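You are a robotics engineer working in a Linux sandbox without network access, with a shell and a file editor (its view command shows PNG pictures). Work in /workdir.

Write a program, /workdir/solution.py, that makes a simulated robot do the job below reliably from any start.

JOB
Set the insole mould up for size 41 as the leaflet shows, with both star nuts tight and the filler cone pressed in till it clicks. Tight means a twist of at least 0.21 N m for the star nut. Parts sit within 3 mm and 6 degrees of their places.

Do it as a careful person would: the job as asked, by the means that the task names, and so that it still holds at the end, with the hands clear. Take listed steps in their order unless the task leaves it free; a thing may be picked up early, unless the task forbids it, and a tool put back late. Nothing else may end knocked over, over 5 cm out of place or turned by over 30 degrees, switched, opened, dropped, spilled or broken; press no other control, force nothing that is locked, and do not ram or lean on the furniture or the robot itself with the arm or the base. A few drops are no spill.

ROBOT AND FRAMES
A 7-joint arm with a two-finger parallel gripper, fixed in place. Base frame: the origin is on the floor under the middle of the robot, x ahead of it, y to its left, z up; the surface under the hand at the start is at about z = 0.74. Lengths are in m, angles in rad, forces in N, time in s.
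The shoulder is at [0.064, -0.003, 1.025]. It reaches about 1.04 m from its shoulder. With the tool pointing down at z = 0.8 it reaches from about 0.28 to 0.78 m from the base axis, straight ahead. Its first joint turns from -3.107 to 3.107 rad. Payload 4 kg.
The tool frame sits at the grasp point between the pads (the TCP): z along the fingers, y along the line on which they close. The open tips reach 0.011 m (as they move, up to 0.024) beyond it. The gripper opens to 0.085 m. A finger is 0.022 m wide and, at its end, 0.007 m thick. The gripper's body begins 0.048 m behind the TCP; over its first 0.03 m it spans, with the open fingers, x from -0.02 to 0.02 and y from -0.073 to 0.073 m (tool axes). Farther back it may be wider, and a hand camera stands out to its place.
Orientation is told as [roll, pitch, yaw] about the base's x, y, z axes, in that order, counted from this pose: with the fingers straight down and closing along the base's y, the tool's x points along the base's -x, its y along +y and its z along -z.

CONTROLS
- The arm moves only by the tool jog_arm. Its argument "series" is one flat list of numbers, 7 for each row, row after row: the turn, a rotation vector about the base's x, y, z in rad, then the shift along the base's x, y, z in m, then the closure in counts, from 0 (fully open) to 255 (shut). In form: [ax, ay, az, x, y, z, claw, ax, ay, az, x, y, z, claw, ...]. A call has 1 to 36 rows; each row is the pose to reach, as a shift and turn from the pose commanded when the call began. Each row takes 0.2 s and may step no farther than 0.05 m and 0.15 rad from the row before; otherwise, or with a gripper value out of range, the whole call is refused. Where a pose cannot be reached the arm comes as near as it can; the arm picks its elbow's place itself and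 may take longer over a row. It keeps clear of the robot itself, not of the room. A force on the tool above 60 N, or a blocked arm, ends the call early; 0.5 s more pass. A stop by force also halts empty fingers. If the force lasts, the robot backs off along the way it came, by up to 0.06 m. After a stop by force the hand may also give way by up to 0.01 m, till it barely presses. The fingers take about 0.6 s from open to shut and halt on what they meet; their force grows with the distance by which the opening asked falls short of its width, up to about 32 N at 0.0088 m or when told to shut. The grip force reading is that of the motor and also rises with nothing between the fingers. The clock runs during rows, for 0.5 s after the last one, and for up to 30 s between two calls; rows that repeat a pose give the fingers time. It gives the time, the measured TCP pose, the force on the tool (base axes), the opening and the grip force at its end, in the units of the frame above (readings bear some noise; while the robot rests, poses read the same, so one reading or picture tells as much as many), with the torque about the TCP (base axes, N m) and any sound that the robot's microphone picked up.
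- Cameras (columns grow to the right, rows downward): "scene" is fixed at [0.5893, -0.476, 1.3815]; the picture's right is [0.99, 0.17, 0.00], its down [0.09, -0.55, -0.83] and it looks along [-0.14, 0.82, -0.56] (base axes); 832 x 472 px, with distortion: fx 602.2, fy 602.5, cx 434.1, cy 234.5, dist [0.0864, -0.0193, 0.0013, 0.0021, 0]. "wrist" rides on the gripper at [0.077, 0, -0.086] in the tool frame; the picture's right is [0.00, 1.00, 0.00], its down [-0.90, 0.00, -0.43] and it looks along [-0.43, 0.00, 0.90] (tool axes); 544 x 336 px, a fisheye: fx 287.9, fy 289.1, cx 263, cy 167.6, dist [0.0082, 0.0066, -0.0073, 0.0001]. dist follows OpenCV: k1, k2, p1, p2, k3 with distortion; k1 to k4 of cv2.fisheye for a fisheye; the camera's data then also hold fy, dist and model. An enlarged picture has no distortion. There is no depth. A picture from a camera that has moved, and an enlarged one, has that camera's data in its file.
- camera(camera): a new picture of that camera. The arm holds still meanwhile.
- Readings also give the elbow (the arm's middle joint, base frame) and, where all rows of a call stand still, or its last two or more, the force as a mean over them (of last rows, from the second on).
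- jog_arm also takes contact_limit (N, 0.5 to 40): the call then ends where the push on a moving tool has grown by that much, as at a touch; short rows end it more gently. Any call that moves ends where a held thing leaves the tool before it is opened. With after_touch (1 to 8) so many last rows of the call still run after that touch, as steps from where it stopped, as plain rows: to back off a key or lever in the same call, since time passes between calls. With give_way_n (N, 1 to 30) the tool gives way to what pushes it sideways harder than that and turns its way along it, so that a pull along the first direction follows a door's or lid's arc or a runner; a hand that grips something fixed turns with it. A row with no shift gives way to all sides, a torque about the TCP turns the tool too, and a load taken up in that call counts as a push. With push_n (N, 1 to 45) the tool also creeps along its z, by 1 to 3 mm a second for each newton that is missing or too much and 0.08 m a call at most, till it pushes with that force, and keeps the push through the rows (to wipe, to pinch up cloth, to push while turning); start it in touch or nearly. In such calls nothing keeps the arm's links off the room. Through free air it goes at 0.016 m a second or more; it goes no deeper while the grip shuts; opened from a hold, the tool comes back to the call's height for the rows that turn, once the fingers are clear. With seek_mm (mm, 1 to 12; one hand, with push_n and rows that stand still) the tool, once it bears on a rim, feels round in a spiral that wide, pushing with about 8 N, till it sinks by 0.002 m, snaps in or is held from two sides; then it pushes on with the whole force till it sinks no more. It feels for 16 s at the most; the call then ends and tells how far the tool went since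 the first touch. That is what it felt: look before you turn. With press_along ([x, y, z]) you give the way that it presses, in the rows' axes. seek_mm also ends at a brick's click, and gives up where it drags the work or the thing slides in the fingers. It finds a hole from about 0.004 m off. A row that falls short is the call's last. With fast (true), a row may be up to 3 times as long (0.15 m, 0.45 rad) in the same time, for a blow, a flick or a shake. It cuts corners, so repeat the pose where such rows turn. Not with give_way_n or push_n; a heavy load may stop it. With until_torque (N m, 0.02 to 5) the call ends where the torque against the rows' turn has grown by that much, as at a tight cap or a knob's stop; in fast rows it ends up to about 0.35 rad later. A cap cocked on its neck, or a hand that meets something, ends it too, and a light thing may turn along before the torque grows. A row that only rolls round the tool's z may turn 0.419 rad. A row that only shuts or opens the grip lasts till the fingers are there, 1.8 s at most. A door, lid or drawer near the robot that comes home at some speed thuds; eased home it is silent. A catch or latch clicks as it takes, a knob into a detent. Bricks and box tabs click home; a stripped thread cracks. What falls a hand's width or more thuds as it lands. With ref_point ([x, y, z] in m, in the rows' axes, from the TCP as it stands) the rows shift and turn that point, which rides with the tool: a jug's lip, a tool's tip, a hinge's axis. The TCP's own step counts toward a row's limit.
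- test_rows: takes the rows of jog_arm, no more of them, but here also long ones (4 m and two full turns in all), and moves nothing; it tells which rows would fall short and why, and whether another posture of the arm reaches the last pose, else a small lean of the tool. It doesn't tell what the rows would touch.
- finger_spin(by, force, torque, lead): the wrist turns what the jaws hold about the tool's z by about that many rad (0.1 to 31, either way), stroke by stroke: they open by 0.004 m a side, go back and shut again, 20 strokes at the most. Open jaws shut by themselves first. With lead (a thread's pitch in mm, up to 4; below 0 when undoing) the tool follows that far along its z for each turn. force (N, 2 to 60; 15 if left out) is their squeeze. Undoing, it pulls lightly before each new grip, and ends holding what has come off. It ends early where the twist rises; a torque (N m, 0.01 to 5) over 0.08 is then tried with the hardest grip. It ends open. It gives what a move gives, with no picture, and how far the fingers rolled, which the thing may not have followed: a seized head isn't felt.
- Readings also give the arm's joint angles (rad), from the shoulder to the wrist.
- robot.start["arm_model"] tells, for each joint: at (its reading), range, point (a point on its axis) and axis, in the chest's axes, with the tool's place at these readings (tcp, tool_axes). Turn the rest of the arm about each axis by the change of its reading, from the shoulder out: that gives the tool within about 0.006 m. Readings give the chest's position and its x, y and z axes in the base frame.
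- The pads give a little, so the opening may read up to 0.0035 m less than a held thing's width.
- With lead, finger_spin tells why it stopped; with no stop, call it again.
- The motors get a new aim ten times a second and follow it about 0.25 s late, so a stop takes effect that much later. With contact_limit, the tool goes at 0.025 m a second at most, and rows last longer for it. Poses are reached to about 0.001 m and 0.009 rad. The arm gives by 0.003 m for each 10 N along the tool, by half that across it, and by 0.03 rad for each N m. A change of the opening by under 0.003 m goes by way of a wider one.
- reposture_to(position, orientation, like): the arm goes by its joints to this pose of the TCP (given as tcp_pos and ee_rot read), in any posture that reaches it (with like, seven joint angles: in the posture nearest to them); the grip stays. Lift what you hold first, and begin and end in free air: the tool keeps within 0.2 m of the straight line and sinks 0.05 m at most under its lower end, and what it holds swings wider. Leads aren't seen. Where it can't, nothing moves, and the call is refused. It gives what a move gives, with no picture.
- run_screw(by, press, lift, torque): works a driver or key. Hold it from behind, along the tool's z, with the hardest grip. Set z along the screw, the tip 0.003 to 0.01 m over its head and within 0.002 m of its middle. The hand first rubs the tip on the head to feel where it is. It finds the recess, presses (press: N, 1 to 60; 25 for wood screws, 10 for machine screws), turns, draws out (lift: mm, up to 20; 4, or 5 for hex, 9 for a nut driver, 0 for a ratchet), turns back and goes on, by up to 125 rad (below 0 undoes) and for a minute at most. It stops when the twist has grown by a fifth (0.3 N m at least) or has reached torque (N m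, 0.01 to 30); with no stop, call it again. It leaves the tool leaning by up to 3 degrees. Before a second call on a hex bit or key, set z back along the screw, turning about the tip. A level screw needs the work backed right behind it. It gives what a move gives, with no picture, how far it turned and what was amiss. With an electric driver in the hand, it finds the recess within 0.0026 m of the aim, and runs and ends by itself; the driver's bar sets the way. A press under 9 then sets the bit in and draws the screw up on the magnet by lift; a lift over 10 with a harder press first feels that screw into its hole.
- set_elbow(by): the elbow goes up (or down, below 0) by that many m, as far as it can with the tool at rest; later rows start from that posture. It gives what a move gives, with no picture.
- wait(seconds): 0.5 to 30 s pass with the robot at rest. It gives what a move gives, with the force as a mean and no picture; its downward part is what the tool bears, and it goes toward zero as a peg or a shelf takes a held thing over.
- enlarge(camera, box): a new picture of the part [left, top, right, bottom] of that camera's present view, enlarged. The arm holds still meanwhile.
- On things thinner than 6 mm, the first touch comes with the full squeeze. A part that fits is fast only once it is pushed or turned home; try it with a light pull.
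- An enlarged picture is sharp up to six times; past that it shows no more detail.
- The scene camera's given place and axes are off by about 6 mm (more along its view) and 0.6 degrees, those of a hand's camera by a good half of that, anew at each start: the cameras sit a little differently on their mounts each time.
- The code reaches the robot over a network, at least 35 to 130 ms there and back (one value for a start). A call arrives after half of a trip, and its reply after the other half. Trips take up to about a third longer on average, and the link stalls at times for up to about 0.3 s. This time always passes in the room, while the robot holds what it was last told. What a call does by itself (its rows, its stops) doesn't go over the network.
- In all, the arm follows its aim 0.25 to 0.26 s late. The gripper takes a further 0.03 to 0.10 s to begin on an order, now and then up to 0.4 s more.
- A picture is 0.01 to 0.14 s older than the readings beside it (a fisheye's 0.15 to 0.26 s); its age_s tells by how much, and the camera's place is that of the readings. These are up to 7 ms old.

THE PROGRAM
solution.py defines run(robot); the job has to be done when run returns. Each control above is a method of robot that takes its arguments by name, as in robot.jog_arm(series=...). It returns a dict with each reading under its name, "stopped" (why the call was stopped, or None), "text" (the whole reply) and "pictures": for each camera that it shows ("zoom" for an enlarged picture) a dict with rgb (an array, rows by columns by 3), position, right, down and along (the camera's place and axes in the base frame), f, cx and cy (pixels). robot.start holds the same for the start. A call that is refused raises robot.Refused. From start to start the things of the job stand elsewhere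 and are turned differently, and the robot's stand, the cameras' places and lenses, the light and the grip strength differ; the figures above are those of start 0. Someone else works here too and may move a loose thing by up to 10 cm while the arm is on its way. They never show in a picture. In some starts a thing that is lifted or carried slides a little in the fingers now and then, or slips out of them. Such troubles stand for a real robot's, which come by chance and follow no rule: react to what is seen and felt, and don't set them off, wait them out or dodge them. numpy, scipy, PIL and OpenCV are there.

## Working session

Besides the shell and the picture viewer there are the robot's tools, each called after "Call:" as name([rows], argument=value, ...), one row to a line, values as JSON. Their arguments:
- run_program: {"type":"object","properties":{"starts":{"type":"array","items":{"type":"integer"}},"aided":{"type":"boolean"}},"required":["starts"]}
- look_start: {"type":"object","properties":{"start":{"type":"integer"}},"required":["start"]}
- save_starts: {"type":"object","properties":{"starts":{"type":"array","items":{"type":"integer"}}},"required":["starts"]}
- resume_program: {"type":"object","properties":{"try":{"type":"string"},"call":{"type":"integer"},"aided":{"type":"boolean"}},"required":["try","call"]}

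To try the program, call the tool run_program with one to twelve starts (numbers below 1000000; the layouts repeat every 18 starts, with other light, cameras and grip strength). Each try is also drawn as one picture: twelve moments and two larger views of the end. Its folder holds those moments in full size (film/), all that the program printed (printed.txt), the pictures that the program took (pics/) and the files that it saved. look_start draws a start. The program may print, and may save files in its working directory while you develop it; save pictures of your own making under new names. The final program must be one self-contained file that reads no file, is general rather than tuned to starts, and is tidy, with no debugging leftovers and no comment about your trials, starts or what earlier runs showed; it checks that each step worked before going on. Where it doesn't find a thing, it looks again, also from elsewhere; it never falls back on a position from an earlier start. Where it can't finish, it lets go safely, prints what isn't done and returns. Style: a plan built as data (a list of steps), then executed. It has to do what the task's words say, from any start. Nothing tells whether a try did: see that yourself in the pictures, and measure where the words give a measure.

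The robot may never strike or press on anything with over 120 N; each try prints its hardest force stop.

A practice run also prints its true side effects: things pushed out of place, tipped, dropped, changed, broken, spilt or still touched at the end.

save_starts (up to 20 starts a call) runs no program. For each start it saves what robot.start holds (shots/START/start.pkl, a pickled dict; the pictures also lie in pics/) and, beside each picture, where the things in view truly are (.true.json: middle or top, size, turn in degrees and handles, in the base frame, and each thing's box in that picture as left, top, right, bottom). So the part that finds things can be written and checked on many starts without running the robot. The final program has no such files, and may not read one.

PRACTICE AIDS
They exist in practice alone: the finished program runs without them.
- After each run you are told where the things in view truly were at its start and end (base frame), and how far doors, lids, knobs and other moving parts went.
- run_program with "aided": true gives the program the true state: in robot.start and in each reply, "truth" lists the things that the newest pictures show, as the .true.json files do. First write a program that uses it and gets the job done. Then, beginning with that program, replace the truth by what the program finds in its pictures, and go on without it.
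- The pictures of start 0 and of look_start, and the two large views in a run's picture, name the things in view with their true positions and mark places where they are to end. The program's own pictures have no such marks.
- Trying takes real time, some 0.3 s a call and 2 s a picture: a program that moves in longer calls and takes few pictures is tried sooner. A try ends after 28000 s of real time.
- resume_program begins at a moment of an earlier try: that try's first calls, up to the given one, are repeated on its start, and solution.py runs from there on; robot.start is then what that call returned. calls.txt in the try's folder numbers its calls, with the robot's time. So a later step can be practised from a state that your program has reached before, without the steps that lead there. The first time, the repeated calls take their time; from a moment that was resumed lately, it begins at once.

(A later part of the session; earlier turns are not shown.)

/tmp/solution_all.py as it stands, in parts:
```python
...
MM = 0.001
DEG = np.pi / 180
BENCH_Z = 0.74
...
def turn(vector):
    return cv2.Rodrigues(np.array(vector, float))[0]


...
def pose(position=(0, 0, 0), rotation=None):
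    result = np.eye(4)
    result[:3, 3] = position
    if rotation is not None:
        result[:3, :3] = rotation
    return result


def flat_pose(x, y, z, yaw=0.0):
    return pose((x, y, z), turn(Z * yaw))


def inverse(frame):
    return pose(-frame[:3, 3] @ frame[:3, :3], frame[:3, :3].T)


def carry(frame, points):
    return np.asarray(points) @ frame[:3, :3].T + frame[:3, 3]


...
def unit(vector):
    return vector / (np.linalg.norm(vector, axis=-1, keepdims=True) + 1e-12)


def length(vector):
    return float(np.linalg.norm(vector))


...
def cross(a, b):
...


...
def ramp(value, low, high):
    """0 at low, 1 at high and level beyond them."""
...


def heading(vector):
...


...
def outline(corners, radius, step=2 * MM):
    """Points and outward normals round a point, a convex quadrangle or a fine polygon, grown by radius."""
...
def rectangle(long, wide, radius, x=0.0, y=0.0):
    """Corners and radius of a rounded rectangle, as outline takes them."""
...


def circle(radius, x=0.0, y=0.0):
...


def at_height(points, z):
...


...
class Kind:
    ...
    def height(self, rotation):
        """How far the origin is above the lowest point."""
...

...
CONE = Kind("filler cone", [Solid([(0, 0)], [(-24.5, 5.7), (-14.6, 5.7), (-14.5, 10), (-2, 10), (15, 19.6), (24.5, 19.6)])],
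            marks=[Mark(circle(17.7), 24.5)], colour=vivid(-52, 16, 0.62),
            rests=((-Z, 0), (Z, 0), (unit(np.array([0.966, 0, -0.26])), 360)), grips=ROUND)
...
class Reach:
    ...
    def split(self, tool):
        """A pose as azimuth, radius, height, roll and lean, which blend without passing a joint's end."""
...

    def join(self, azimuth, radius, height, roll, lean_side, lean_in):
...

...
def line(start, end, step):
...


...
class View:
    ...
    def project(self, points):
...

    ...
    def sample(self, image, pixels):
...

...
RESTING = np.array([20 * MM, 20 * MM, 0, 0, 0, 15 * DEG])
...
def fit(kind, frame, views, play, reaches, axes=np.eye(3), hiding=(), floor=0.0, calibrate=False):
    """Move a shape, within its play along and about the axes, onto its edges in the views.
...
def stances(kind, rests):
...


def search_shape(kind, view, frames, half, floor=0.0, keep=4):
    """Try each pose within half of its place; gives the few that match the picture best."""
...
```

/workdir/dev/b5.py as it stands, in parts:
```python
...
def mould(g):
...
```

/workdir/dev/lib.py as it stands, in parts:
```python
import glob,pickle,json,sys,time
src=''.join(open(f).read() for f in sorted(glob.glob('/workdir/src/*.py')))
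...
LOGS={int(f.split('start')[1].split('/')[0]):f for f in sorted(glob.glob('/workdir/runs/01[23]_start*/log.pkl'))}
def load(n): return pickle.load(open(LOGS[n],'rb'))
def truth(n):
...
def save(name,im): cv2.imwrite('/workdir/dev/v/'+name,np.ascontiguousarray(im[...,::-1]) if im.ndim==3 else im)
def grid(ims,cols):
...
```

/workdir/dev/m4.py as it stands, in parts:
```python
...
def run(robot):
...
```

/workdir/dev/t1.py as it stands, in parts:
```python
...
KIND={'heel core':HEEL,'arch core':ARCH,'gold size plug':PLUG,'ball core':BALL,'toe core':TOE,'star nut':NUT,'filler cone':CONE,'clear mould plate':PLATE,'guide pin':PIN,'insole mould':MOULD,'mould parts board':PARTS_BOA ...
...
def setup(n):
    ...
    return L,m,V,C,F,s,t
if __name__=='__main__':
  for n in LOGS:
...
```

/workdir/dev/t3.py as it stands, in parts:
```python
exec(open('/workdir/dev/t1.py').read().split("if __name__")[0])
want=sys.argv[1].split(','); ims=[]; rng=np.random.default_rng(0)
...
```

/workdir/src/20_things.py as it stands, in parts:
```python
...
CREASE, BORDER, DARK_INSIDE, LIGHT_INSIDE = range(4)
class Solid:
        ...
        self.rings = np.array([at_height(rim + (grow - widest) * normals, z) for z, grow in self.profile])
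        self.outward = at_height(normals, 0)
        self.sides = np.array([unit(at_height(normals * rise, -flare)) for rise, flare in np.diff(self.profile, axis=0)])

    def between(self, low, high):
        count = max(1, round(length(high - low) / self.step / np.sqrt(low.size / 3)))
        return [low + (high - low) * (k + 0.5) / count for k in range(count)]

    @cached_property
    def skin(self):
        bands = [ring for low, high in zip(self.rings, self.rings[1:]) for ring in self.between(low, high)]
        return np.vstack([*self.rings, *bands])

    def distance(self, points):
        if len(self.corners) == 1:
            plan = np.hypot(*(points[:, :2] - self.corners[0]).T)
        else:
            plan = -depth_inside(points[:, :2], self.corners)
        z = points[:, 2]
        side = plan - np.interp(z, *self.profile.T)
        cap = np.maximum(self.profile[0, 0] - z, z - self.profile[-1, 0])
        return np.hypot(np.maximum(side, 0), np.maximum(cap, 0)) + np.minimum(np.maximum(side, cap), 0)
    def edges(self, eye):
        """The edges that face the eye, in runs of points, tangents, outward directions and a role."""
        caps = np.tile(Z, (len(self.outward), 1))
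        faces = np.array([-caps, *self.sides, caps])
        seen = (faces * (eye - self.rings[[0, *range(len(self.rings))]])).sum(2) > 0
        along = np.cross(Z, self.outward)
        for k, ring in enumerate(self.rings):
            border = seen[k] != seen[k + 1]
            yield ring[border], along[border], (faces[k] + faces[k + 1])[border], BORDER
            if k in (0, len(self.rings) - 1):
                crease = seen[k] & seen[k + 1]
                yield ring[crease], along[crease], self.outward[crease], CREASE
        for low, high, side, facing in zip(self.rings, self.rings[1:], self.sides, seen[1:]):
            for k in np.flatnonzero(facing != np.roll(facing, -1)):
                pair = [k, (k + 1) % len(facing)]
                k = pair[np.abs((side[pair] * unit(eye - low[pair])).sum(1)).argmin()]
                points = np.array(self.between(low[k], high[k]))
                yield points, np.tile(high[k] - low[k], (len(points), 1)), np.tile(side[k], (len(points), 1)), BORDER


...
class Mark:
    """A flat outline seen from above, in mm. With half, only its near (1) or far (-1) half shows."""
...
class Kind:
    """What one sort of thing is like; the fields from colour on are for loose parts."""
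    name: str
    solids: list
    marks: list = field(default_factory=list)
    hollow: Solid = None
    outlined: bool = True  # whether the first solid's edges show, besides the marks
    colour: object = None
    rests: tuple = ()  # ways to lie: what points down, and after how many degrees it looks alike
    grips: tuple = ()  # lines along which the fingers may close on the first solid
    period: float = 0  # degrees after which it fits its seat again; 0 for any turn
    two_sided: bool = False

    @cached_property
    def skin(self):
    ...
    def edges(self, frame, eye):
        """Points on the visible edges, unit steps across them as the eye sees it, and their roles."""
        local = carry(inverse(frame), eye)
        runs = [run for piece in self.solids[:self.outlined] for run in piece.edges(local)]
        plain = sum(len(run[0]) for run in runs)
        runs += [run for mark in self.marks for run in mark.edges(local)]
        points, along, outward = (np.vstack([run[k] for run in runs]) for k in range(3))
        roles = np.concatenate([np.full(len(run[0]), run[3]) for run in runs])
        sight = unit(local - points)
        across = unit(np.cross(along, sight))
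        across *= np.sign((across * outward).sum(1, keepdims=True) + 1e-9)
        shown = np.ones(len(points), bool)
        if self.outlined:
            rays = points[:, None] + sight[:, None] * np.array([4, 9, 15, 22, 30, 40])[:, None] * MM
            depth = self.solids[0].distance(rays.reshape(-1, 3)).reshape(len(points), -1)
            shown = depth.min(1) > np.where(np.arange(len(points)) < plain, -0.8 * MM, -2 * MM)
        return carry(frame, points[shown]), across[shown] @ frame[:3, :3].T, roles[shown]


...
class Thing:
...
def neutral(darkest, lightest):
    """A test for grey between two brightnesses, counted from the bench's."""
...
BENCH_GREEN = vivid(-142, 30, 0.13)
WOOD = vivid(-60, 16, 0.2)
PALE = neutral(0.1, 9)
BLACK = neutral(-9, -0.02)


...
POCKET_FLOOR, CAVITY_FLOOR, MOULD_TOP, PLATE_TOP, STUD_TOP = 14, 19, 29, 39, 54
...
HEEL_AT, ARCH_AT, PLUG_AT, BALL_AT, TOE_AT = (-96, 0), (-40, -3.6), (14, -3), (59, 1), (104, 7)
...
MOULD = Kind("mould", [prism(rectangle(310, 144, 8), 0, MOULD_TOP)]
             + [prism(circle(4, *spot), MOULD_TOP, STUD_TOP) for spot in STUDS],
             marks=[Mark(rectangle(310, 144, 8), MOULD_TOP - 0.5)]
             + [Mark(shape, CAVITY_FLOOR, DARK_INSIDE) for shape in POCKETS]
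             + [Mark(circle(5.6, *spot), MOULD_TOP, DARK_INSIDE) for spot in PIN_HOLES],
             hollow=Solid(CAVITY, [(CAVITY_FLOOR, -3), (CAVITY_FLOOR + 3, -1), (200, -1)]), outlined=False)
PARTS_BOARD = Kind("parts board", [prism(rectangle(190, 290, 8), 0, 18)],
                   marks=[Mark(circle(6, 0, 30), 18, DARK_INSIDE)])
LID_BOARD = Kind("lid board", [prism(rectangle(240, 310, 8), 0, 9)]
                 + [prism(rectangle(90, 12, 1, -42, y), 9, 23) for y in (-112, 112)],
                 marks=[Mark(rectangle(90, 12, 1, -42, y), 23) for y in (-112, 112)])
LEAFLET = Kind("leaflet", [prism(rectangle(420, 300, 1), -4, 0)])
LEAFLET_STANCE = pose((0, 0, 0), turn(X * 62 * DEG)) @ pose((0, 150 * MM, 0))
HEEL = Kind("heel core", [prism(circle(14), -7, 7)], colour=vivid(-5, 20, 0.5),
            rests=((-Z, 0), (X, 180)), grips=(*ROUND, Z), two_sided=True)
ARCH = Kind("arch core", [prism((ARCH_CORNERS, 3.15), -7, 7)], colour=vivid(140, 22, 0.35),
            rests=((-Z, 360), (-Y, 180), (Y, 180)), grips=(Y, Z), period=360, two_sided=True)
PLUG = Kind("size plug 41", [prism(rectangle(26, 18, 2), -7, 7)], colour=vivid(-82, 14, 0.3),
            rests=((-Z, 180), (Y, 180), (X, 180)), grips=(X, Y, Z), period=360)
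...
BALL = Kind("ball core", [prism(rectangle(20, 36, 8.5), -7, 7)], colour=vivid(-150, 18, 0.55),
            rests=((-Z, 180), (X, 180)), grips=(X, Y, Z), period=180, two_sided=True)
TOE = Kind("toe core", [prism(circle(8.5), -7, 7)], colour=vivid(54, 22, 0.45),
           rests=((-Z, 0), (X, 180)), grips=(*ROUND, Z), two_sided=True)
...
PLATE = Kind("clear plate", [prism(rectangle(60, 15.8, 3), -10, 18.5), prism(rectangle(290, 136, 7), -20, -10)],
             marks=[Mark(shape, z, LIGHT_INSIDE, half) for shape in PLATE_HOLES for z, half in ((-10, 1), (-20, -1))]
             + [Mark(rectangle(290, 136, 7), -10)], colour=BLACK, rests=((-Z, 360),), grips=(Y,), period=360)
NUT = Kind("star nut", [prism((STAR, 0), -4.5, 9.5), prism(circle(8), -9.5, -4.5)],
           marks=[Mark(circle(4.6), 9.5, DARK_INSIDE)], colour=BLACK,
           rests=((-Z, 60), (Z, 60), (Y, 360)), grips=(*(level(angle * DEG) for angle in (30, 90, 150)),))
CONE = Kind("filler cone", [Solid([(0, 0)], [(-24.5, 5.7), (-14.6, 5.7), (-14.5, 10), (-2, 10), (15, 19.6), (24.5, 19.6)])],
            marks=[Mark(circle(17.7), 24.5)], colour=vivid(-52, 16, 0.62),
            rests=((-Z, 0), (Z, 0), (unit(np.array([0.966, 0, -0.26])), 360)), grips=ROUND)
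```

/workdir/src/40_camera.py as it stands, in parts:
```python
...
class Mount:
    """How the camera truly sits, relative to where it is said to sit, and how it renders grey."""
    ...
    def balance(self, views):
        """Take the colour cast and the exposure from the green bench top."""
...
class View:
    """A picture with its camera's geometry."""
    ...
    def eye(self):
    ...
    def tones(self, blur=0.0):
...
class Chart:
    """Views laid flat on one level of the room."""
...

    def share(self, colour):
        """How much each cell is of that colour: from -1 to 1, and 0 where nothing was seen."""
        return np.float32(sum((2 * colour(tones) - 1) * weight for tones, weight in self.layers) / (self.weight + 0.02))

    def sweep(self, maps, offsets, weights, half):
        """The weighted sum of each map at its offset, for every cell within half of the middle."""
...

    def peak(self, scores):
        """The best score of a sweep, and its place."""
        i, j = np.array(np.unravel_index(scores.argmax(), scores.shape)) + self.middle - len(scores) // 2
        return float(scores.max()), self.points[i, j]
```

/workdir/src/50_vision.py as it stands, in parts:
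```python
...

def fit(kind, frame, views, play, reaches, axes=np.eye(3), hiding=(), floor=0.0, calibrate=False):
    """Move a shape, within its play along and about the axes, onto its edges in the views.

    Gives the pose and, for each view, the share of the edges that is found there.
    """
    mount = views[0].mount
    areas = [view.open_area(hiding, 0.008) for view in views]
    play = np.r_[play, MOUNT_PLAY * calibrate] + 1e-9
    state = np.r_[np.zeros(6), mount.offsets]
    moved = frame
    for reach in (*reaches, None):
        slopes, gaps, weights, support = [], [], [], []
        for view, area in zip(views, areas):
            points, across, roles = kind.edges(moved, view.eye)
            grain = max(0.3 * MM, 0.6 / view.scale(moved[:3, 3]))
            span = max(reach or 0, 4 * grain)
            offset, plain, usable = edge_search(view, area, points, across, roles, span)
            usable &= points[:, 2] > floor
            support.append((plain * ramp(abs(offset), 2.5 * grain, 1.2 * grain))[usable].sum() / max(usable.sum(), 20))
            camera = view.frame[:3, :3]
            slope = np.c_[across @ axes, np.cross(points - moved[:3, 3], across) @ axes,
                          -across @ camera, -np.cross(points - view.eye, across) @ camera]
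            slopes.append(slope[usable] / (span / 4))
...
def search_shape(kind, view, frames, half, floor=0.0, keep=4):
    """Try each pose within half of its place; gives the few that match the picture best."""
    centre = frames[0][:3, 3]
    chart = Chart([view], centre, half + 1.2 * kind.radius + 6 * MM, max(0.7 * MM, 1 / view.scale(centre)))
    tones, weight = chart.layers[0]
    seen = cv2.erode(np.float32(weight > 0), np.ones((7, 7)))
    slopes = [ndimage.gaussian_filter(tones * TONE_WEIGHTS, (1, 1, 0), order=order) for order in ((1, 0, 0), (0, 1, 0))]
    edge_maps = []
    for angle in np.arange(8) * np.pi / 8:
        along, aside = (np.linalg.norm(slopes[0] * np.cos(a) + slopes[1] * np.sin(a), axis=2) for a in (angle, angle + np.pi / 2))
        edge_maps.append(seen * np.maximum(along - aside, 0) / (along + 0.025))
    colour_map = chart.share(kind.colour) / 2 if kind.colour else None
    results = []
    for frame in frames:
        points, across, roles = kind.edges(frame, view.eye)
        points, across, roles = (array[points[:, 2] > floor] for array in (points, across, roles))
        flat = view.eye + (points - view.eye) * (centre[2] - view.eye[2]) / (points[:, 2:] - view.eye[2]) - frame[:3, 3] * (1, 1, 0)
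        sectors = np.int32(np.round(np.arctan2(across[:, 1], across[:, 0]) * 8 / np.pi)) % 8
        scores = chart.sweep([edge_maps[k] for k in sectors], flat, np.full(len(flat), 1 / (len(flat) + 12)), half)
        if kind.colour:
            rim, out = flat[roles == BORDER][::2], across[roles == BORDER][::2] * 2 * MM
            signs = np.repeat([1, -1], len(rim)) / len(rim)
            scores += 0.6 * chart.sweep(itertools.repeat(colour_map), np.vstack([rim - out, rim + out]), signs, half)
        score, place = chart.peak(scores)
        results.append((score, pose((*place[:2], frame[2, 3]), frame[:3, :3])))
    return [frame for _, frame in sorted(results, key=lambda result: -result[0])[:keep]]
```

View /workdir/dev/v/a.png

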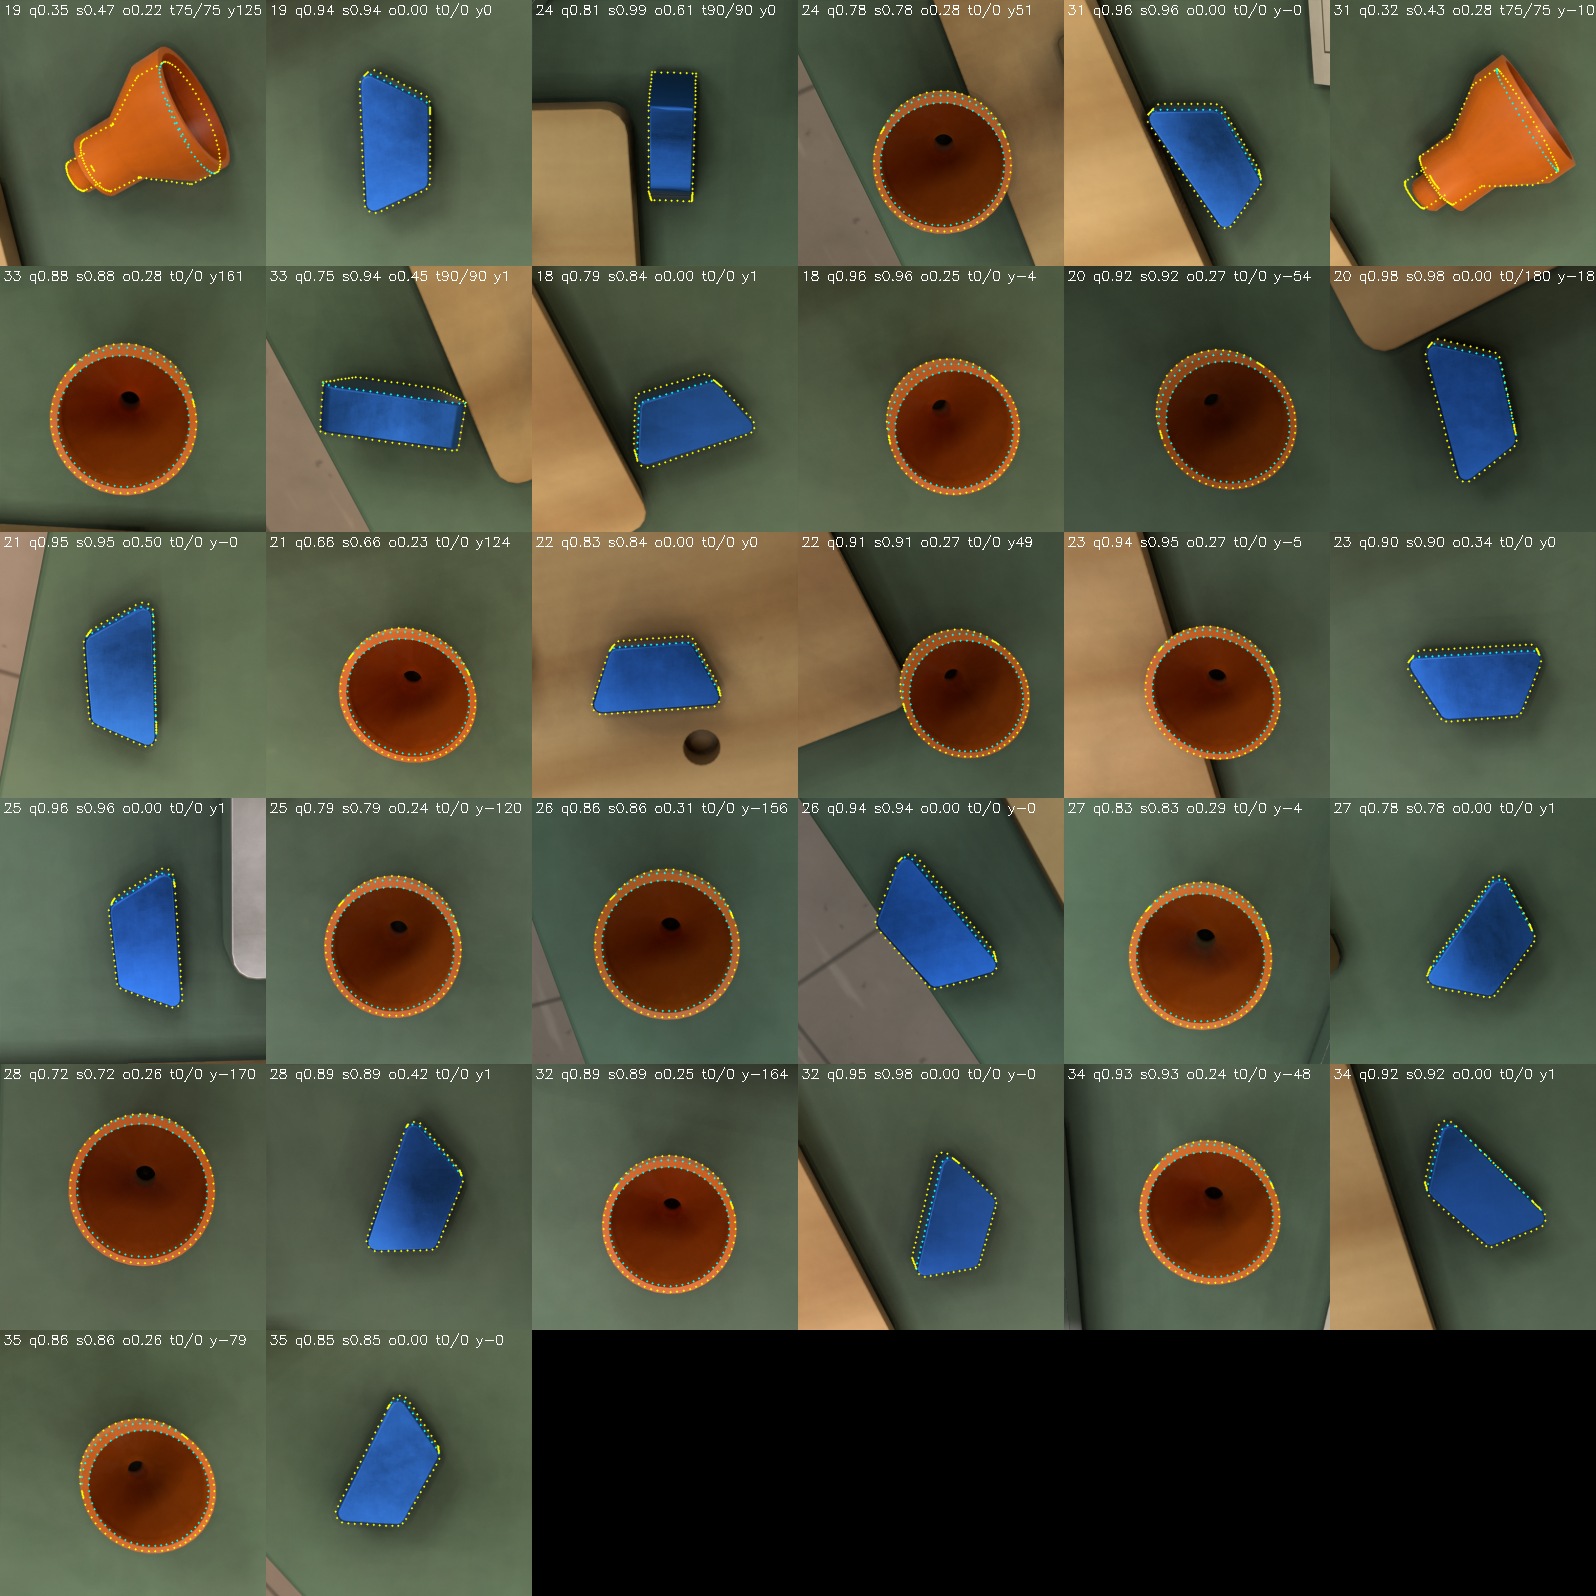

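```bash
cd /workdir; cat > dev/v6.py <<'E'
exec(open('/workdir/dev/t1.py').read().split("if __name__")[0])
ims=[]
for n in (19,31):
    L,m,V,C,F,s,t=setup(n); t,v=[c for c in C if 'cone' in c[0]['name']][0]; print(t)
    fr=[pose((*t['centre'][:2],.74+CONE.height(R)),R) for R in stances(CONE,CONE.rests[2:])]
    G=search_shape(CONE,v,fr,.015)[0]; G,s=fit(CONE,G,[v],RESTING,np.array([4,3,2,1,1])*MM); print(G[:3,3],v.eye)
    ax=G[:3,2]; side=unit(cross(ax,v.eye-G[:3,3]))
    gx,gy=np.meshgrid(np.arange(-400,400)*1e-4,np.arange(-250,250)*1e-4); im=v.sample(v.rgb,v.project(G[:3,3]+gx[...,None]*ax+gy[...,None]*side))
    for x in range(-35,36,5): cv2.line(im,(400+x*10,0),(400+x*10,500),(255,255,255) if x%10==0 else (0,0,0),1); cv2.putText(im,str(x),(402+x*10,12),0,.4,(255,255,0),1)
    for y in range(-20,21,5): cv2.line(im,(0,250+y*10),(800,250+y*10),(255,255,255) if y%10==0 else (0,0,0),1)
    ims.append(im)
save('a.png',grid(ims,2))
E
python3 dev/v6.py
```

```text
{'name': 'filler cone', 'centre': [0.655, 0.368, 0.755], 'size': [0.04, 0.038, 0.049], 'yaw': -56.0, 'tilt': 75, 'foot_top_z': [0.724, 0.785]}
[0.65 0.37 0.76] [0.64 0.4  0.95]
{'name': 'filler cone', 'centre': [0.839, 0.269, 0.755], 'size': [0.04, 0.038, 0.049], 'yaw': 167.0, 'tilt': 75, 'foot_top_z': [0.722, 0.787]}
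[0.84 0.27 0.76] [0.77 0.29 0.94]
```

View /workdir/dev/v/a.png

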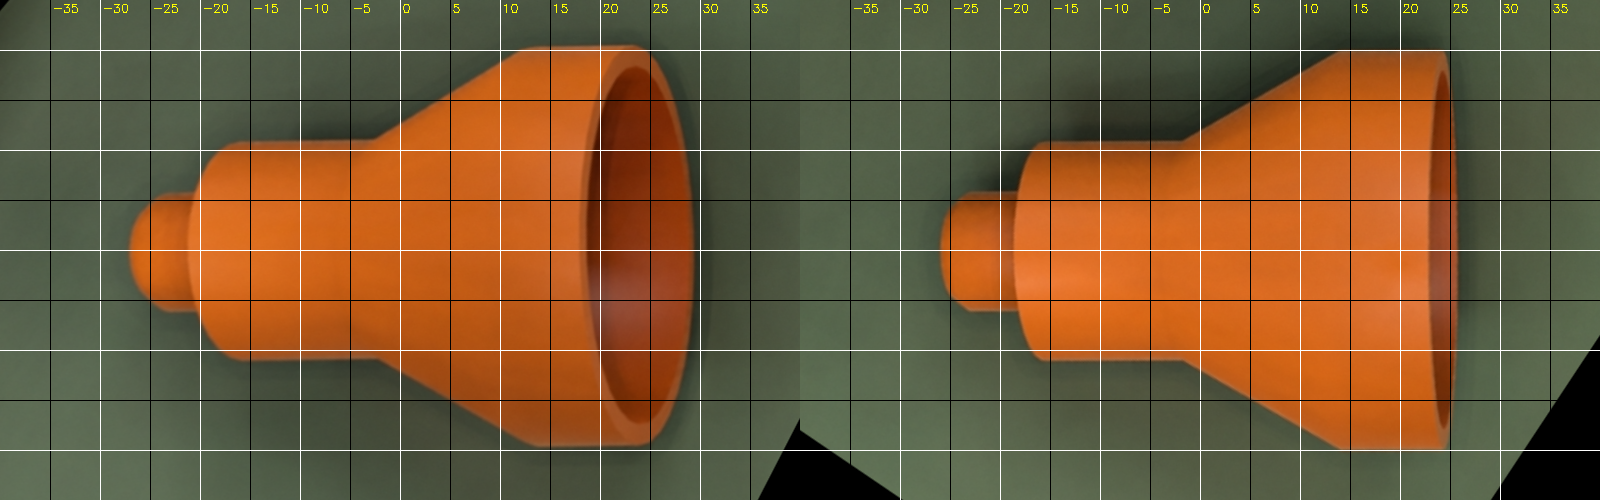

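```bash
cd /workdir; sed -i 's/\[(-24.5, 5.7), (-14.6, 5.7), (-14.5, 10), (-2, 10), (15, 19.6), (24.5, 19.6)\]/[(-24.5, 5.9), (-15.6, 5.9), (-15.5, 11), (-1.5, 11), (14.5, 19.9), (24.5, 19.9)]/; s/Mark(circle(17.7), 24.5)/Mark(circle(17.9), 24.5)/' src/20_things.py; python3 dev/t3.py cone,heel,toe,gold,ball v | awk '{print}' | sed 's/ core//; s/ size plug//; s/filler //' | awk '{q=substr($3,2)+0; if (q<0.8) print}'; python3 dev/t3.py nut,pin
```

```text
cone 19 q0.44 s0.56 o0.34 t75/75 y130 [ -1.08  -1.15 -15.55] 0.2
toe 24 q0.78 s0.86 o0.34 t0/0 y-62 [-3.77  1.65  0.  ] 0.1
cone 31 q0.49 s0.56 o0.25 t75/75 y-100 [  5.01  -2.78 -17.55] 0.2
ball 18 q0.73 s0.80 o0.00 t0/0 y-179 [-0.75  1.44  0.  ] 0.1
toe 22 q0.78 s0.88 o0.34 t0/0 y-49 [-0.94  1.2   0.  ] 0.1
ball 22 q0.79 s0.93 o0.00 t0/0 y-179 [-1.65  1.67  0.  ] 0.1
```

View /workdir/dev/v/a.png

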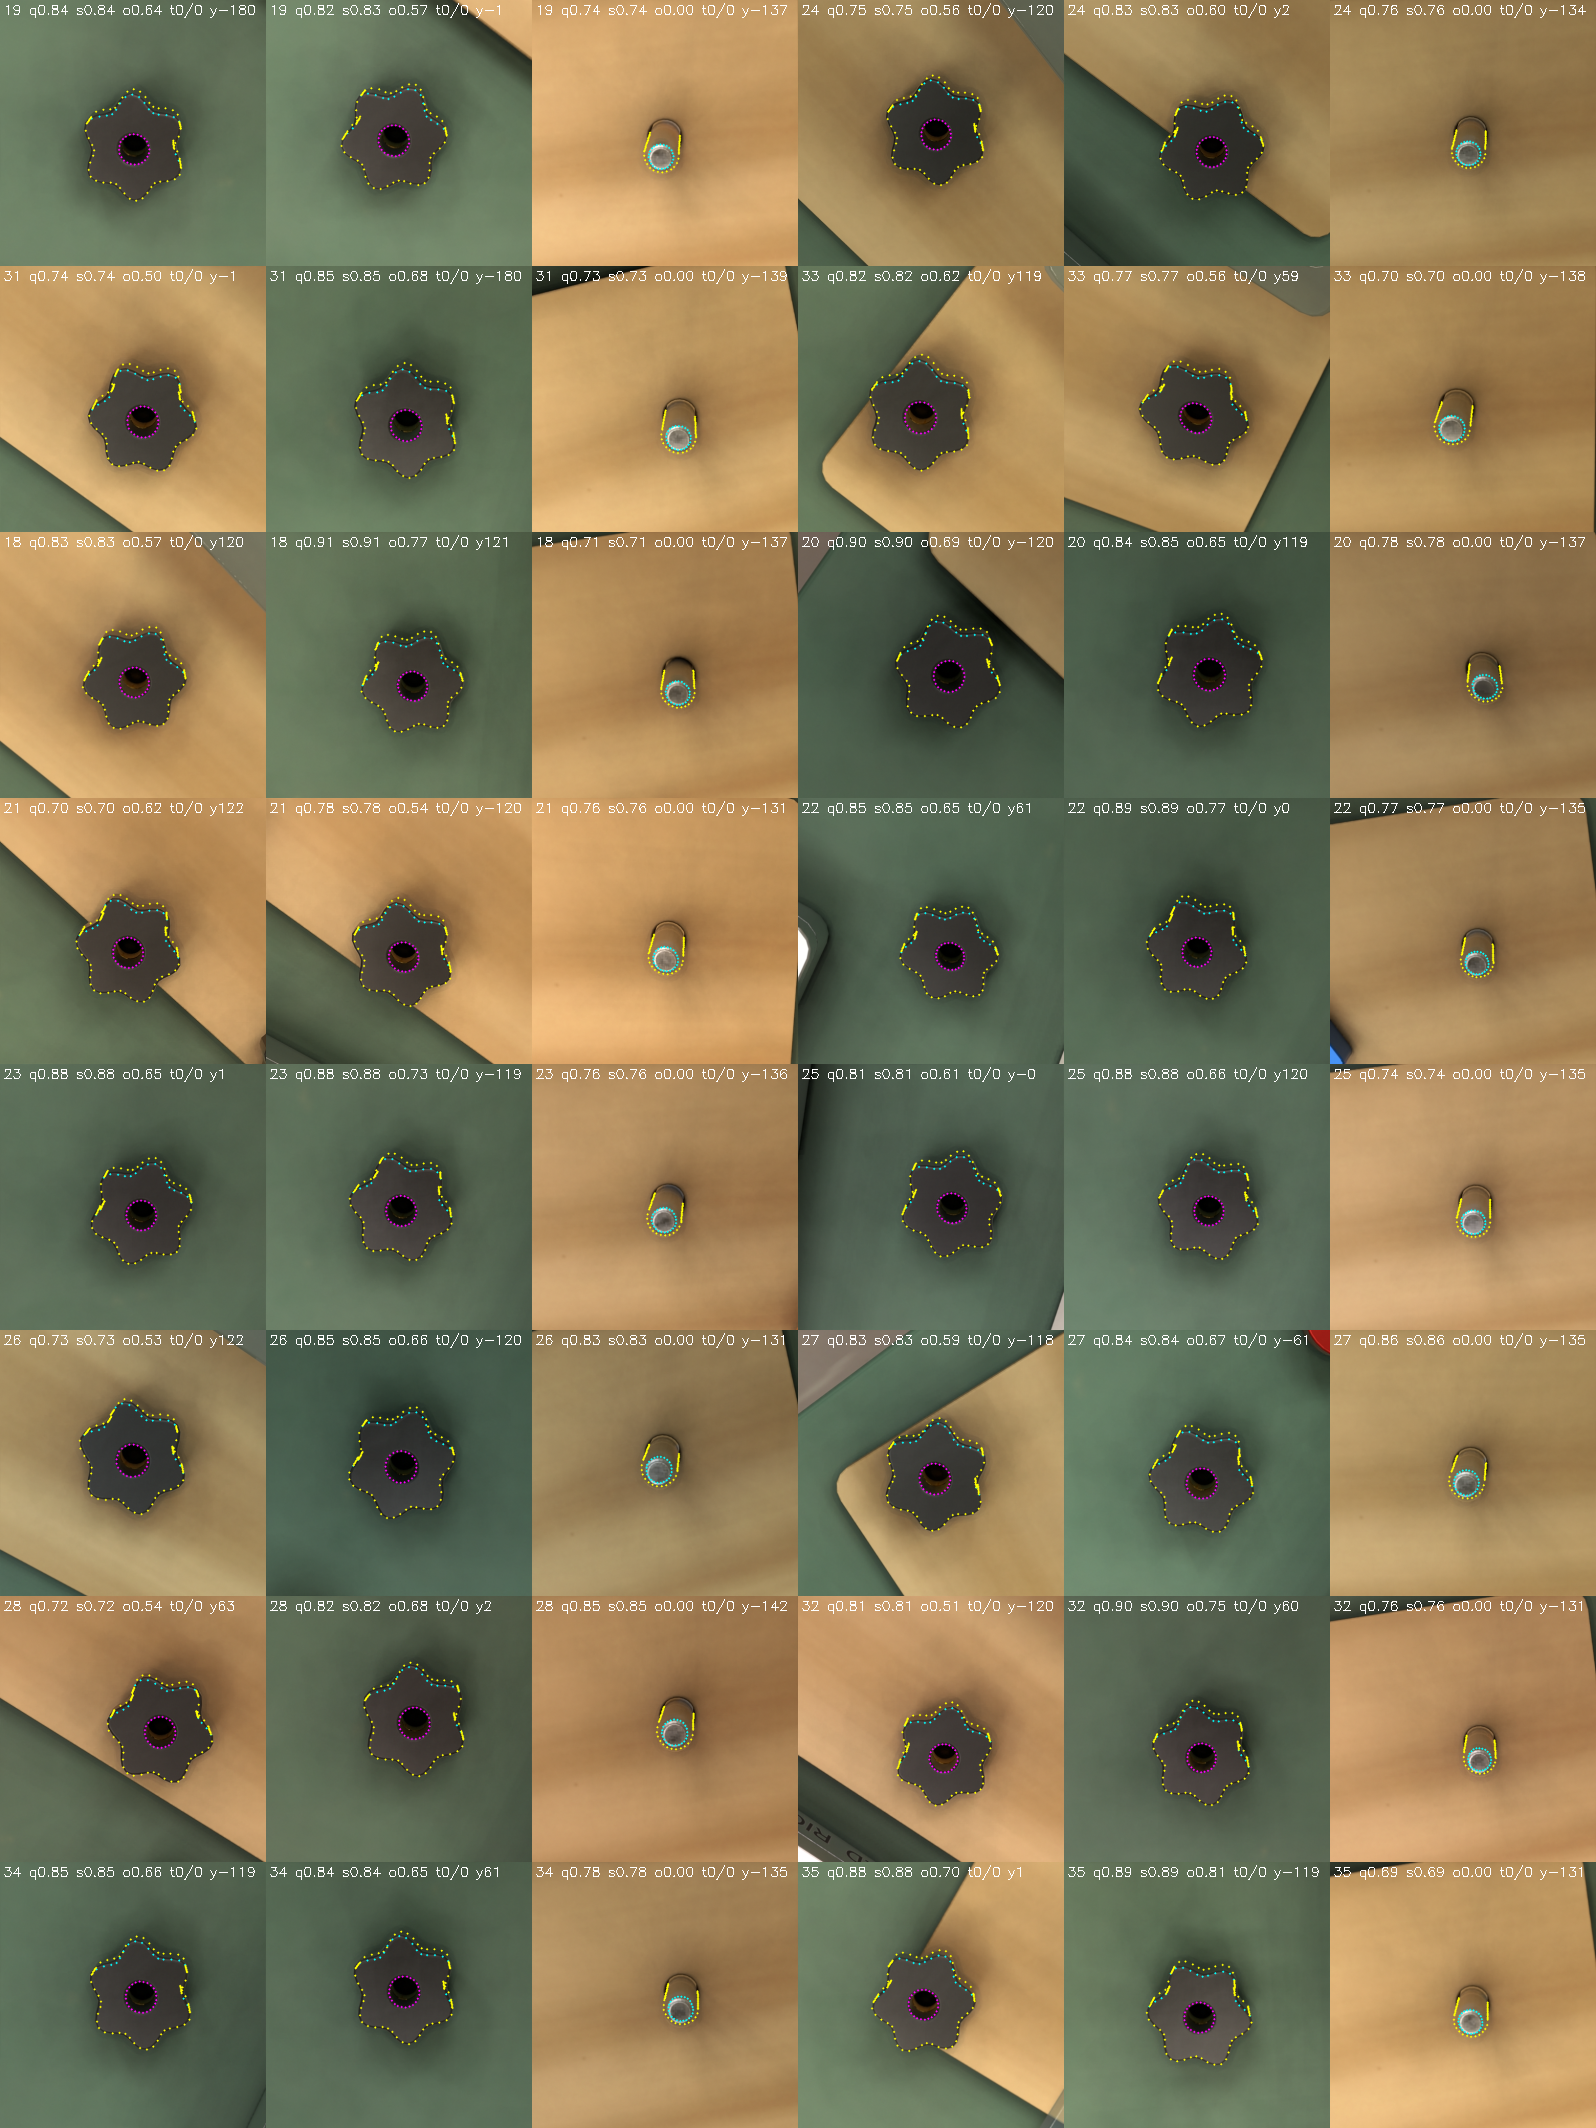

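```bash
cd /workdir; python3 - <<'E'
s=open('src/20_things.py').read()
s=s.replace('''    def between(self, low, high):
        count = max(1, round(length(high - low) / self.step / np.sqrt(low.size / 3)))
        return [low + (high - low) * (k + 0.5) / count for k in range(count)]

    @cached_property
    def skin(self):
        bands = [ring for low, high in zip(self.rings, self.rings[1:]) for ring in self.between(low, high)]
        return np.vstack([*self.rings, *bands])
''','''    def between(self, low, high, span):
        count = max(1, round(span / self.step))
        return [low + (high - low) * (k + 0.5) / count for k in range(count)]

    @cached_property
    def skin(self):
        bands = [self.between(low, high, length(high[0] - low[0])) for low, high in zip(self.rings, self.rings[1:])]
        return np.vstack([*self.rings, *itertools.chain(*bands)])
''')
s=s.replace('''                points = np.array(self.between(low[k], high[k]))
''','''                points = np.array(self.between(low[k], high[k], length(cross(high[k] - low[k], unit(eye - low[k])))))
''')
s=s.replace("    outlined: bool = True  # whether the first solid's edges show, besides the marks","    outlined: int = 1  # how many of the solids show their edges, besides the marks")
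s=s.replace('''        shown = np.ones(len(points), bool)
        if self.outlined:
            rays = points[:, None] + sight[:, None] * np.array([4, 9, 15, 22, 30, 40])[:, None] * MM
            depth = self.solids[0].distance(rays.reshape(-1, 3)).reshape(len(points), -1)
            shown = depth.min(1) > np.where(np.arange(len(points)) < plain, -0.8 * MM, -2 * MM)
''','''        rays = (points[:, None] + sight[:, None] * np.array([4, 9, 15, 22, 30, 40])[:, None] * MM).reshape(-1, 3)
        shown = np.ones(len(points), bool)
        for solid in self.solids[:self.outlined]:
            shown &= solid.distance(rays).reshape(len(points), -1).min(1) > -0.8 * MM
''')
s=s.replace("        plain = sum(len(run[0]) for run in runs)\n","")
s=s.replace("outlined=False","outlined=0").replace("marks=[Mark(circle(4.6), 9.5, DARK_INSIDE)], colour=BLACK,","marks=[Mark(circle(4.6), 9.5, DARK_INSIDE)], outlined=2, colour=BLACK,")
s=s.replace("BLACK = neutral(-9, -0.02)\n",'''DARK_GREY = neutral(-9, -0.02)
BLACK = neutral(-9, -0.22)


def not_green(tones):
    return ramp(tones[..., 0], -0.15, -0.07)
''').replace("outlined=2, colour=BLACK","outlined=2, colour=DARK_GREY")
open('src/20_things.py','w').write(s)
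E
cat > src/60_bench.py <<'E'
# ---------------------------------------------------------------- finding things on the bench

BENCH_MIDDLE = np.array([0.42, 0.4, 0.0])


def border_test(shape, z, gap, colour):
    """Samples (colour, z, points, weights) that tell a patch of a colour from its surroundings; sizes in mm."""
    points, normals = outline(*shape, step=np.ptp(shape[0], axis=0).sum() / 16)
    signs = np.repeat([1, -1], len(points)) / len(points)
    return colour, z, np.vstack([points - gap * normals, points + gap * normals]), signs


def leaflet_test():
    tests = [(PALE, 0, [(x, y) for y in (10, -14) for x in range(-190, 191, 38)], np.repeat([1, -1], 11) / 22)]
    for z in (30, 90):
        tests.append((PALE, z, [(x, z / np.tan(62 * DEG)) for x in (-200, -100, 0, 100, 200, -225, 225)],
                      np.array([2, 1, 1, 1, 2, -3, -3]) / 24))
    return tests


PATTERNS = {
    LEAFLET: leaflet_test(),
    MOULD: [border_test(rectangle(310, 144, 8), MOULD_TOP, 8, PALE),
            (DARK_GREY, CAVITY_FLOOR, [HEEL_AT, ARCH_AT, PLUG_AT, BALL_AT, TOE_AT], np.full(5, 0.1))],
    PARTS_BOARD: [border_test(rectangle(190, 290, 8), 15, 8, WOOD)],
    LID_BOARD: [border_test(rectangle(240, 310, 8), 7, 8, not_green)],
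    PLATE: [border_test(rectangle(66, 22, 3), 55, 7, BLACK)],
}


def search_pattern(kind, views, hiding, keep=3):
    """Level poses at which a large thing's pattern of colours shows, the likeliest first."""
    cell = 3 * MM if kind is PLATE else 5 * MM
    charts = {z: Chart(views, BENCH_MIDDLE + Z * (BENCH_Z + z * MM), 0.62 if kind is PLATE else 0.74, cell, hiding)
              for _, z, _, _ in PATTERNS[kind]}
    tests = [(charts[z], charts[z].share(colour), at_height(np.array(points) * MM, 0), weights)
             for colour, z, points, weights in PATTERNS[kind]]
    yaws = np.arange(0, 360, 3) * DEG if kind in (LEAFLET, MOULD) else np.arange(0, 180, 6 if kind is PLATE else 3) * DEG
    best, best_yaw = -np.inf, 0
    for yaw in yaws:
        scores = sum(chart.sweep(itertools.repeat(image), points @ turn(Z * yaw).T, weights, 0.52)
                     for chart, image, points, weights in tests)
        best, best_yaw = np.maximum(scores, best), np.where(scores > best, yaw, best_yaw)
    return [flat_pose(*place[:2], BENCH_Z, best_yaw[index]) for _, place, index in tests[0][0].peaks(best, 40 * MM)[:keep]]


def find_fixture(kind, views, hiding=()):
    """The large thing of that kind, fitted to the views; None if it does not show."""
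    stance = LEAFLET_STANCE if kind is LEAFLET else np.eye(4)
    results = []
    for frame in search_pattern(kind, views, hiding):
        for flip in (0, np.pi)[:1 if kind is LEAFLET else 2]:
            start = frame @ flat_pose(0, 0, 0, flip) @ stance
            found, support = fit(kind, start, views, RESTING, np.array([14, 10, 6, 4]) * MM, hiding=hiding, slop=1.2 * MM)
            results.append((np.sort(support)[-2:].mean(), found))
    quality, frame = max(results, key=lambda result: result[0], default=(0, None))
    if DEBUG: print('   ', kind.name, np.array([r[0] for r in results]))
    return Thing(kind, frame) if quality > 0.45 else None


def colour_spots(kind, chart):
    """Places where a patch of a small part's colour and size lies on the work top, the likeliest first."""
    reach = round((kind.radius + 14 * MM) / chart.cell)
    distance = np.hypot(*np.mgrid[-reach:reach + 1, -reach:reach + 1]) * chart.cell
    disc, ring = (np.float32(mask / mask.sum()) for mask in
                  (distance < 0.5 * kind.radius, (distance > kind.radius + 5 * MM) & (distance < reach * chart.cell)))
    patch = np.where(chart.weight > 0.05, (chart.share(kind.colour) + 1) / 2, 0)
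    scores = (cv2.filter2D(patch, -1, disc) - cv2.filter2D(patch, -1, ring)) * (0.3 + 0.7 * ramp(cv2.filter2D(chart.work_top, -1, ring), 0.2, 0.7))
    return [(score, place) for score, place, _ in chart.peaks(scores, 22 * MM) if score > 0.15]


E
python3 - <<'E'
s=open('/workdir/src/40_camera.py').read()
a=s.index('    def peak(self')
s=s[:a]+'''    def peaks(self, scores, apart):
        """Score, place and index of each of a sweep's summits, the highest first."""
        summits = np.argwhere((scores > 0) & (scores >= ndimage.maximum_filter(scores, 1 + 2 * round(apart / self.cell))))
        found = [(float(scores[i, j]), self.place(scores, (i, j)), (i, j)) for i, j in summits]
        return sorted(found, key=lambda peak: -peak[0])

    def place(self, scores, index):
        i, j = np.array(index) + self.middle - len(scores) // 2
        return self.points[i, j]


'''
s=s.replace('''    def share(self, colour):''','''    @cached_property
    def work_top(self):
        """How much each cell looks like the bench, a board or the mould."""
        return np.maximum(self.share(lambda tones: np.maximum.reduce([test(tones) for test in (BENCH_GREEN, WOOD, PALE)])), 0)

    def share(self, colour):''')
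open('/workdir/src/40_camera.py','w').write(s)
s=open('/workdir/src/50_vision.py').read()
s=s.replace('''        score, place = chart.peak(scores)
        results.append((score, pose((*place[:2], frame[2, 3]), frame[:3, :3])))''','''        place = chart.place(scores, np.unravel_index(scores.argmax(), scores.shape))
        results.append((scores.max(), pose((*place[:2], frame[2, 3]), frame[:3, :3])))''')
s=s.replace("floor=0.0, calibrate=False):","floor=0.0, slop=0.3 * MM, calibrate=False):").replace("grain = max(0.3 * MM, 0.6","grain = max(slop, 0.6")
open('/workdir/src/50_vision.py','w').write(s)
E
sed -i 's/^import glob,pickle,json,sys,time/import glob,pickle,json,sys,time\nDEBUG=0/' dev/lib.py
cat > dev/t4.py <<'E'
exec(open('/workdir/dev/t1.py').read().split("if __name__")[0])
DEBUG=len(sys.argv)>1
NAME={v:k for k,v in KIND.items()}; NAME[LEAFLET]='mould leaflet'
ims=[]
for n in LOGS:
    if len(sys.argv)>1 and str(n) not in sys.argv[1:]: continue
    t0=time.time(); L=load(n); m=Mount(); V=[View(p,m,T) for T,p in L['survey']]; m.balance(V); TT=truth(n); out=[]
    def err(K,p,yaw=None):
        c=[t for t in TT if t['name']==NAME[K]]
        if not c: return '?'
        t=min(c,key=lambda t:length(p[:2]-t['centre'][:2])); return '%.0f'%(length(p[:2]-t['centre'][:2])*1e3)+('' if yaw is None else '/%.0f'%((yaw/DEG-t['yaw']+180)%360-180))
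    found=[]
    for K in (LEAFLET,MOULD,PARTS_BOARD,LID_BOARD):
        th=find_fixture(K,V,found)
        if th: found.append(th); p=th.position if K is not LEAFLET else carry(th.frame@inverse(LEAFLET_STANCE),[0,.096,0]); out.append(K.name[:5]+' '+err(K,p,heading(th.frame[:,0])))
        else: out.append(K.name+' MISSING')
    out.append('plate '+','.join(err(PLATE,f[:3,3],heading(f[:,0])) for f in search_pattern(PLATE,V,found[:2],2)))
    ch=Chart(V,BENCH_MIDDLE+Z*.756,.56,2.5*MM,found[:1]); ch2=Chart(V,BENCH_MIDDLE+Z*.756,.56,2.5*MM,found[:2])
    for K in (HEEL,ARCH,PLUG,BALL,TOE,CONE,NUT):
        out.append(K.name.split()[-2 if K in(HEEL,ARCH,BALL,TOE,PLUG) else -1]+' '+','.join('%.1f@'%s+err(K,p) for s,p in colour_spots(K,ch2 if K is NUT else ch)[:4 if K is NUT else 2]))
    print(n,' | '.join(out),'%.1fs'%(time.time()-t0))
E
python3 dev/t4.py
```

```text
19 leafl 1/1 | mould 3/-1 | parts 3/0 | lid b 3/-0 | plate 11/-178,359/62 | heel 1.0@10 | arch 1.0@8 | plug 0.8@5,0.2@599 | ball 0.8@2 | toe 0.9@1 | cone 0.9@7 | nut 0.9@4,0.9@5,0.5@632,0.5@732 2.7s
24 leafl ? | mould 4/1 | parts 3/0 | lid b 3/0 | plate 4/-1,719/35 | heel 1.0@4 | arch 0.9@7 | plug 1.0@3,0.4@581 | ball 0.9@4 | toe 1.0@1 | cone 0.9@6 | nut 0.9@3,0.8@2,0.5@666,0.5@726 2.7s
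31 leafl ? | mould 4/-0 | parts 6/180 | lid b 4/0 | plate 7/3,629/39 | heel 1.0@7 | arch 1.0@4 | plug 0.5@7,0.3@999 | ball 0.8@6 | toe 1.0@5 | cone 0.9@6 | nut 0.8@6,0.8@5,0.5@630,0.5@581 2.6s
33 leafl ? | mould 4/-1 | parts 1/-1 | lid b 3/-0 | plate 5/0,782/0 | heel 0.9@6 | arch 0.9@3 | plug 0.7@4,0.3@598 | ball 0.8@6 | toe 1.0@6 | cone 0.8@6 | nut 0.9@7,0.7@5,0.5@679,0.4@714 2.6s
18 leafl ? | mould 3/1 | parts ? | lid b 2/1 | plate 4/3,700/39 | heel 1.0@9 | arch 1.0@14 | plug 1.0@3,0.2@144 | ball 0.9@3 | toe 1.0@2 | cone 1.0@11 | nut 0.9@8,0.8@4,0.5@387,0.5@415 2.6s
20 leafl ? | mould 2/-180 | parts ? | lid b 2/0 | plate 8/3,828/3 | heel 1.0@5 | arch 1.0@6 | plug 0.9@6,0.2@612 | ball 0.9@3 | toe 1.0@5 | cone 0.9@22 | nut 0.9@4,0.9@6,0.9@4,0.5@539 2.7s
21 leafl ? | mould 6/-0 | parts 6/0 | lid b ? | plate 3/-1,879/-1 | heel 1.0@5,0.3@220 | arch 1.0@6 | plug 0.6@4,0.4@580 | ball 0.8@6 | toe 1.0@6 | cone 0.8@5 | nut 0.8@8,0.8@5,0.5@675,0.4@740 2.7s
22 leafl ? | mould 4/0 | parts 3/-0 | lid b 3/-0 | plate 2/-2,700/46 | heel 1.0@4 | arch 1.0@6 | plug 1.0@2,0.2@987 | ball 0.9@3 | toe 1.0@8 | cone 0.9@11 | nut 0.9@3,0.8@12,0.5@615,0.5@567 2.8s
23 leafl ? | mould 1/-0 | parts 1/-0 | lid b ? | plate 3/0,802/6 | heel 1.0@8 | arch 1.0@10 | plug 0.7@6,0.3@592 | ball 0.9@6 | toe 1.0@3 | cone 1.0@20 | nut 0.9@4,0.9@3,0.5@545,0.4@650 2.8s
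25 leafl ? | mould 6/1 | parts 6/-0 | lid b ? | plate 9/12,372/-108 | heel 0.8@12 | arch 0.9@10 | plug 1.0@5,0.2@717 | ball 1.0@6 | toe 0.8@5 | cone 1.0@9 | nut 0.9@6,0.9@7,0.5@546,0.5@529 2.8s
26 leafl 3/1 | mould 4/1 | parts ? | lid b 3/0 | plate 4/-3,586/27 | heel 1.0@9 | arch 0.7@3 | plug 0.8@3,0.2@1046 | ball 0.9@2 | toe 1.0@11 | cone 0.8@15 | nut 1.0@6,0.7@2,0.5@529,0.5@582 2.7s
27 leafl ? | mould 2/0 | parts 1/-180 | lid b ? | plate 5/0,734/66 | heel 1.0@2,0.2@729 | arch 1.0@4 | plug 0.7@3,0.2@970 | ball 0.9@2 | toe 1.0@4 | cone 0.9@7 | nut 0.8@4,0.8@5,0.5@556,0.4@645 2.8s
28 leafl ? | mould 6/1 | parts 7/180 | lid b 7/-1 | plate 7/13,362/-77 | heel 1.0@7 | arch 1.0@4 | plug 1.0@6,0.2@1002 | ball 0.8@7 | toe 0.9@11 | cone 0.9@9 | nut 0.9@6,0.7@10,0.5@714,0.5@623 2.8s
32 leafl ? | mould 3/-1 | parts 1/0 | lid b ? | plate 2/-3,663/63 | heel 0.8@9 | arch 1.0@16 | plug 1.0@1,0.2@402 | ball 1.0@5 | toe 1.0@3 | cone 0.9@2 | nut 0.8@1,0.7@3,0.5@437,0.4@391 2.7s
34 leafl ? | mould 4/0 | parts 5/0 | lid b ? | plate 8/-1,893/83 | heel 1.0@11 | arch 1.0@13 | plug 1.0@2,0.2@143 | ball 0.9@3 | toe 1.0@7 | cone 0.7@5 | nut 0.9@5,0.8@8,0.5@515,0.5@604 2.8s
35 leafl ? | mould 4/1 | parts 4/1 | lid b ? | plate 9/-3,332/-93 | heel 1.0@13 | arch 1.0@9 | plug 0.5@2,0.2@143 | ball 0.9@2 | toe 1.0@3 | cone 1.0@12 | nut 0.9@2,0.9@5,0.5@516,0.5@462 2.8s
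```

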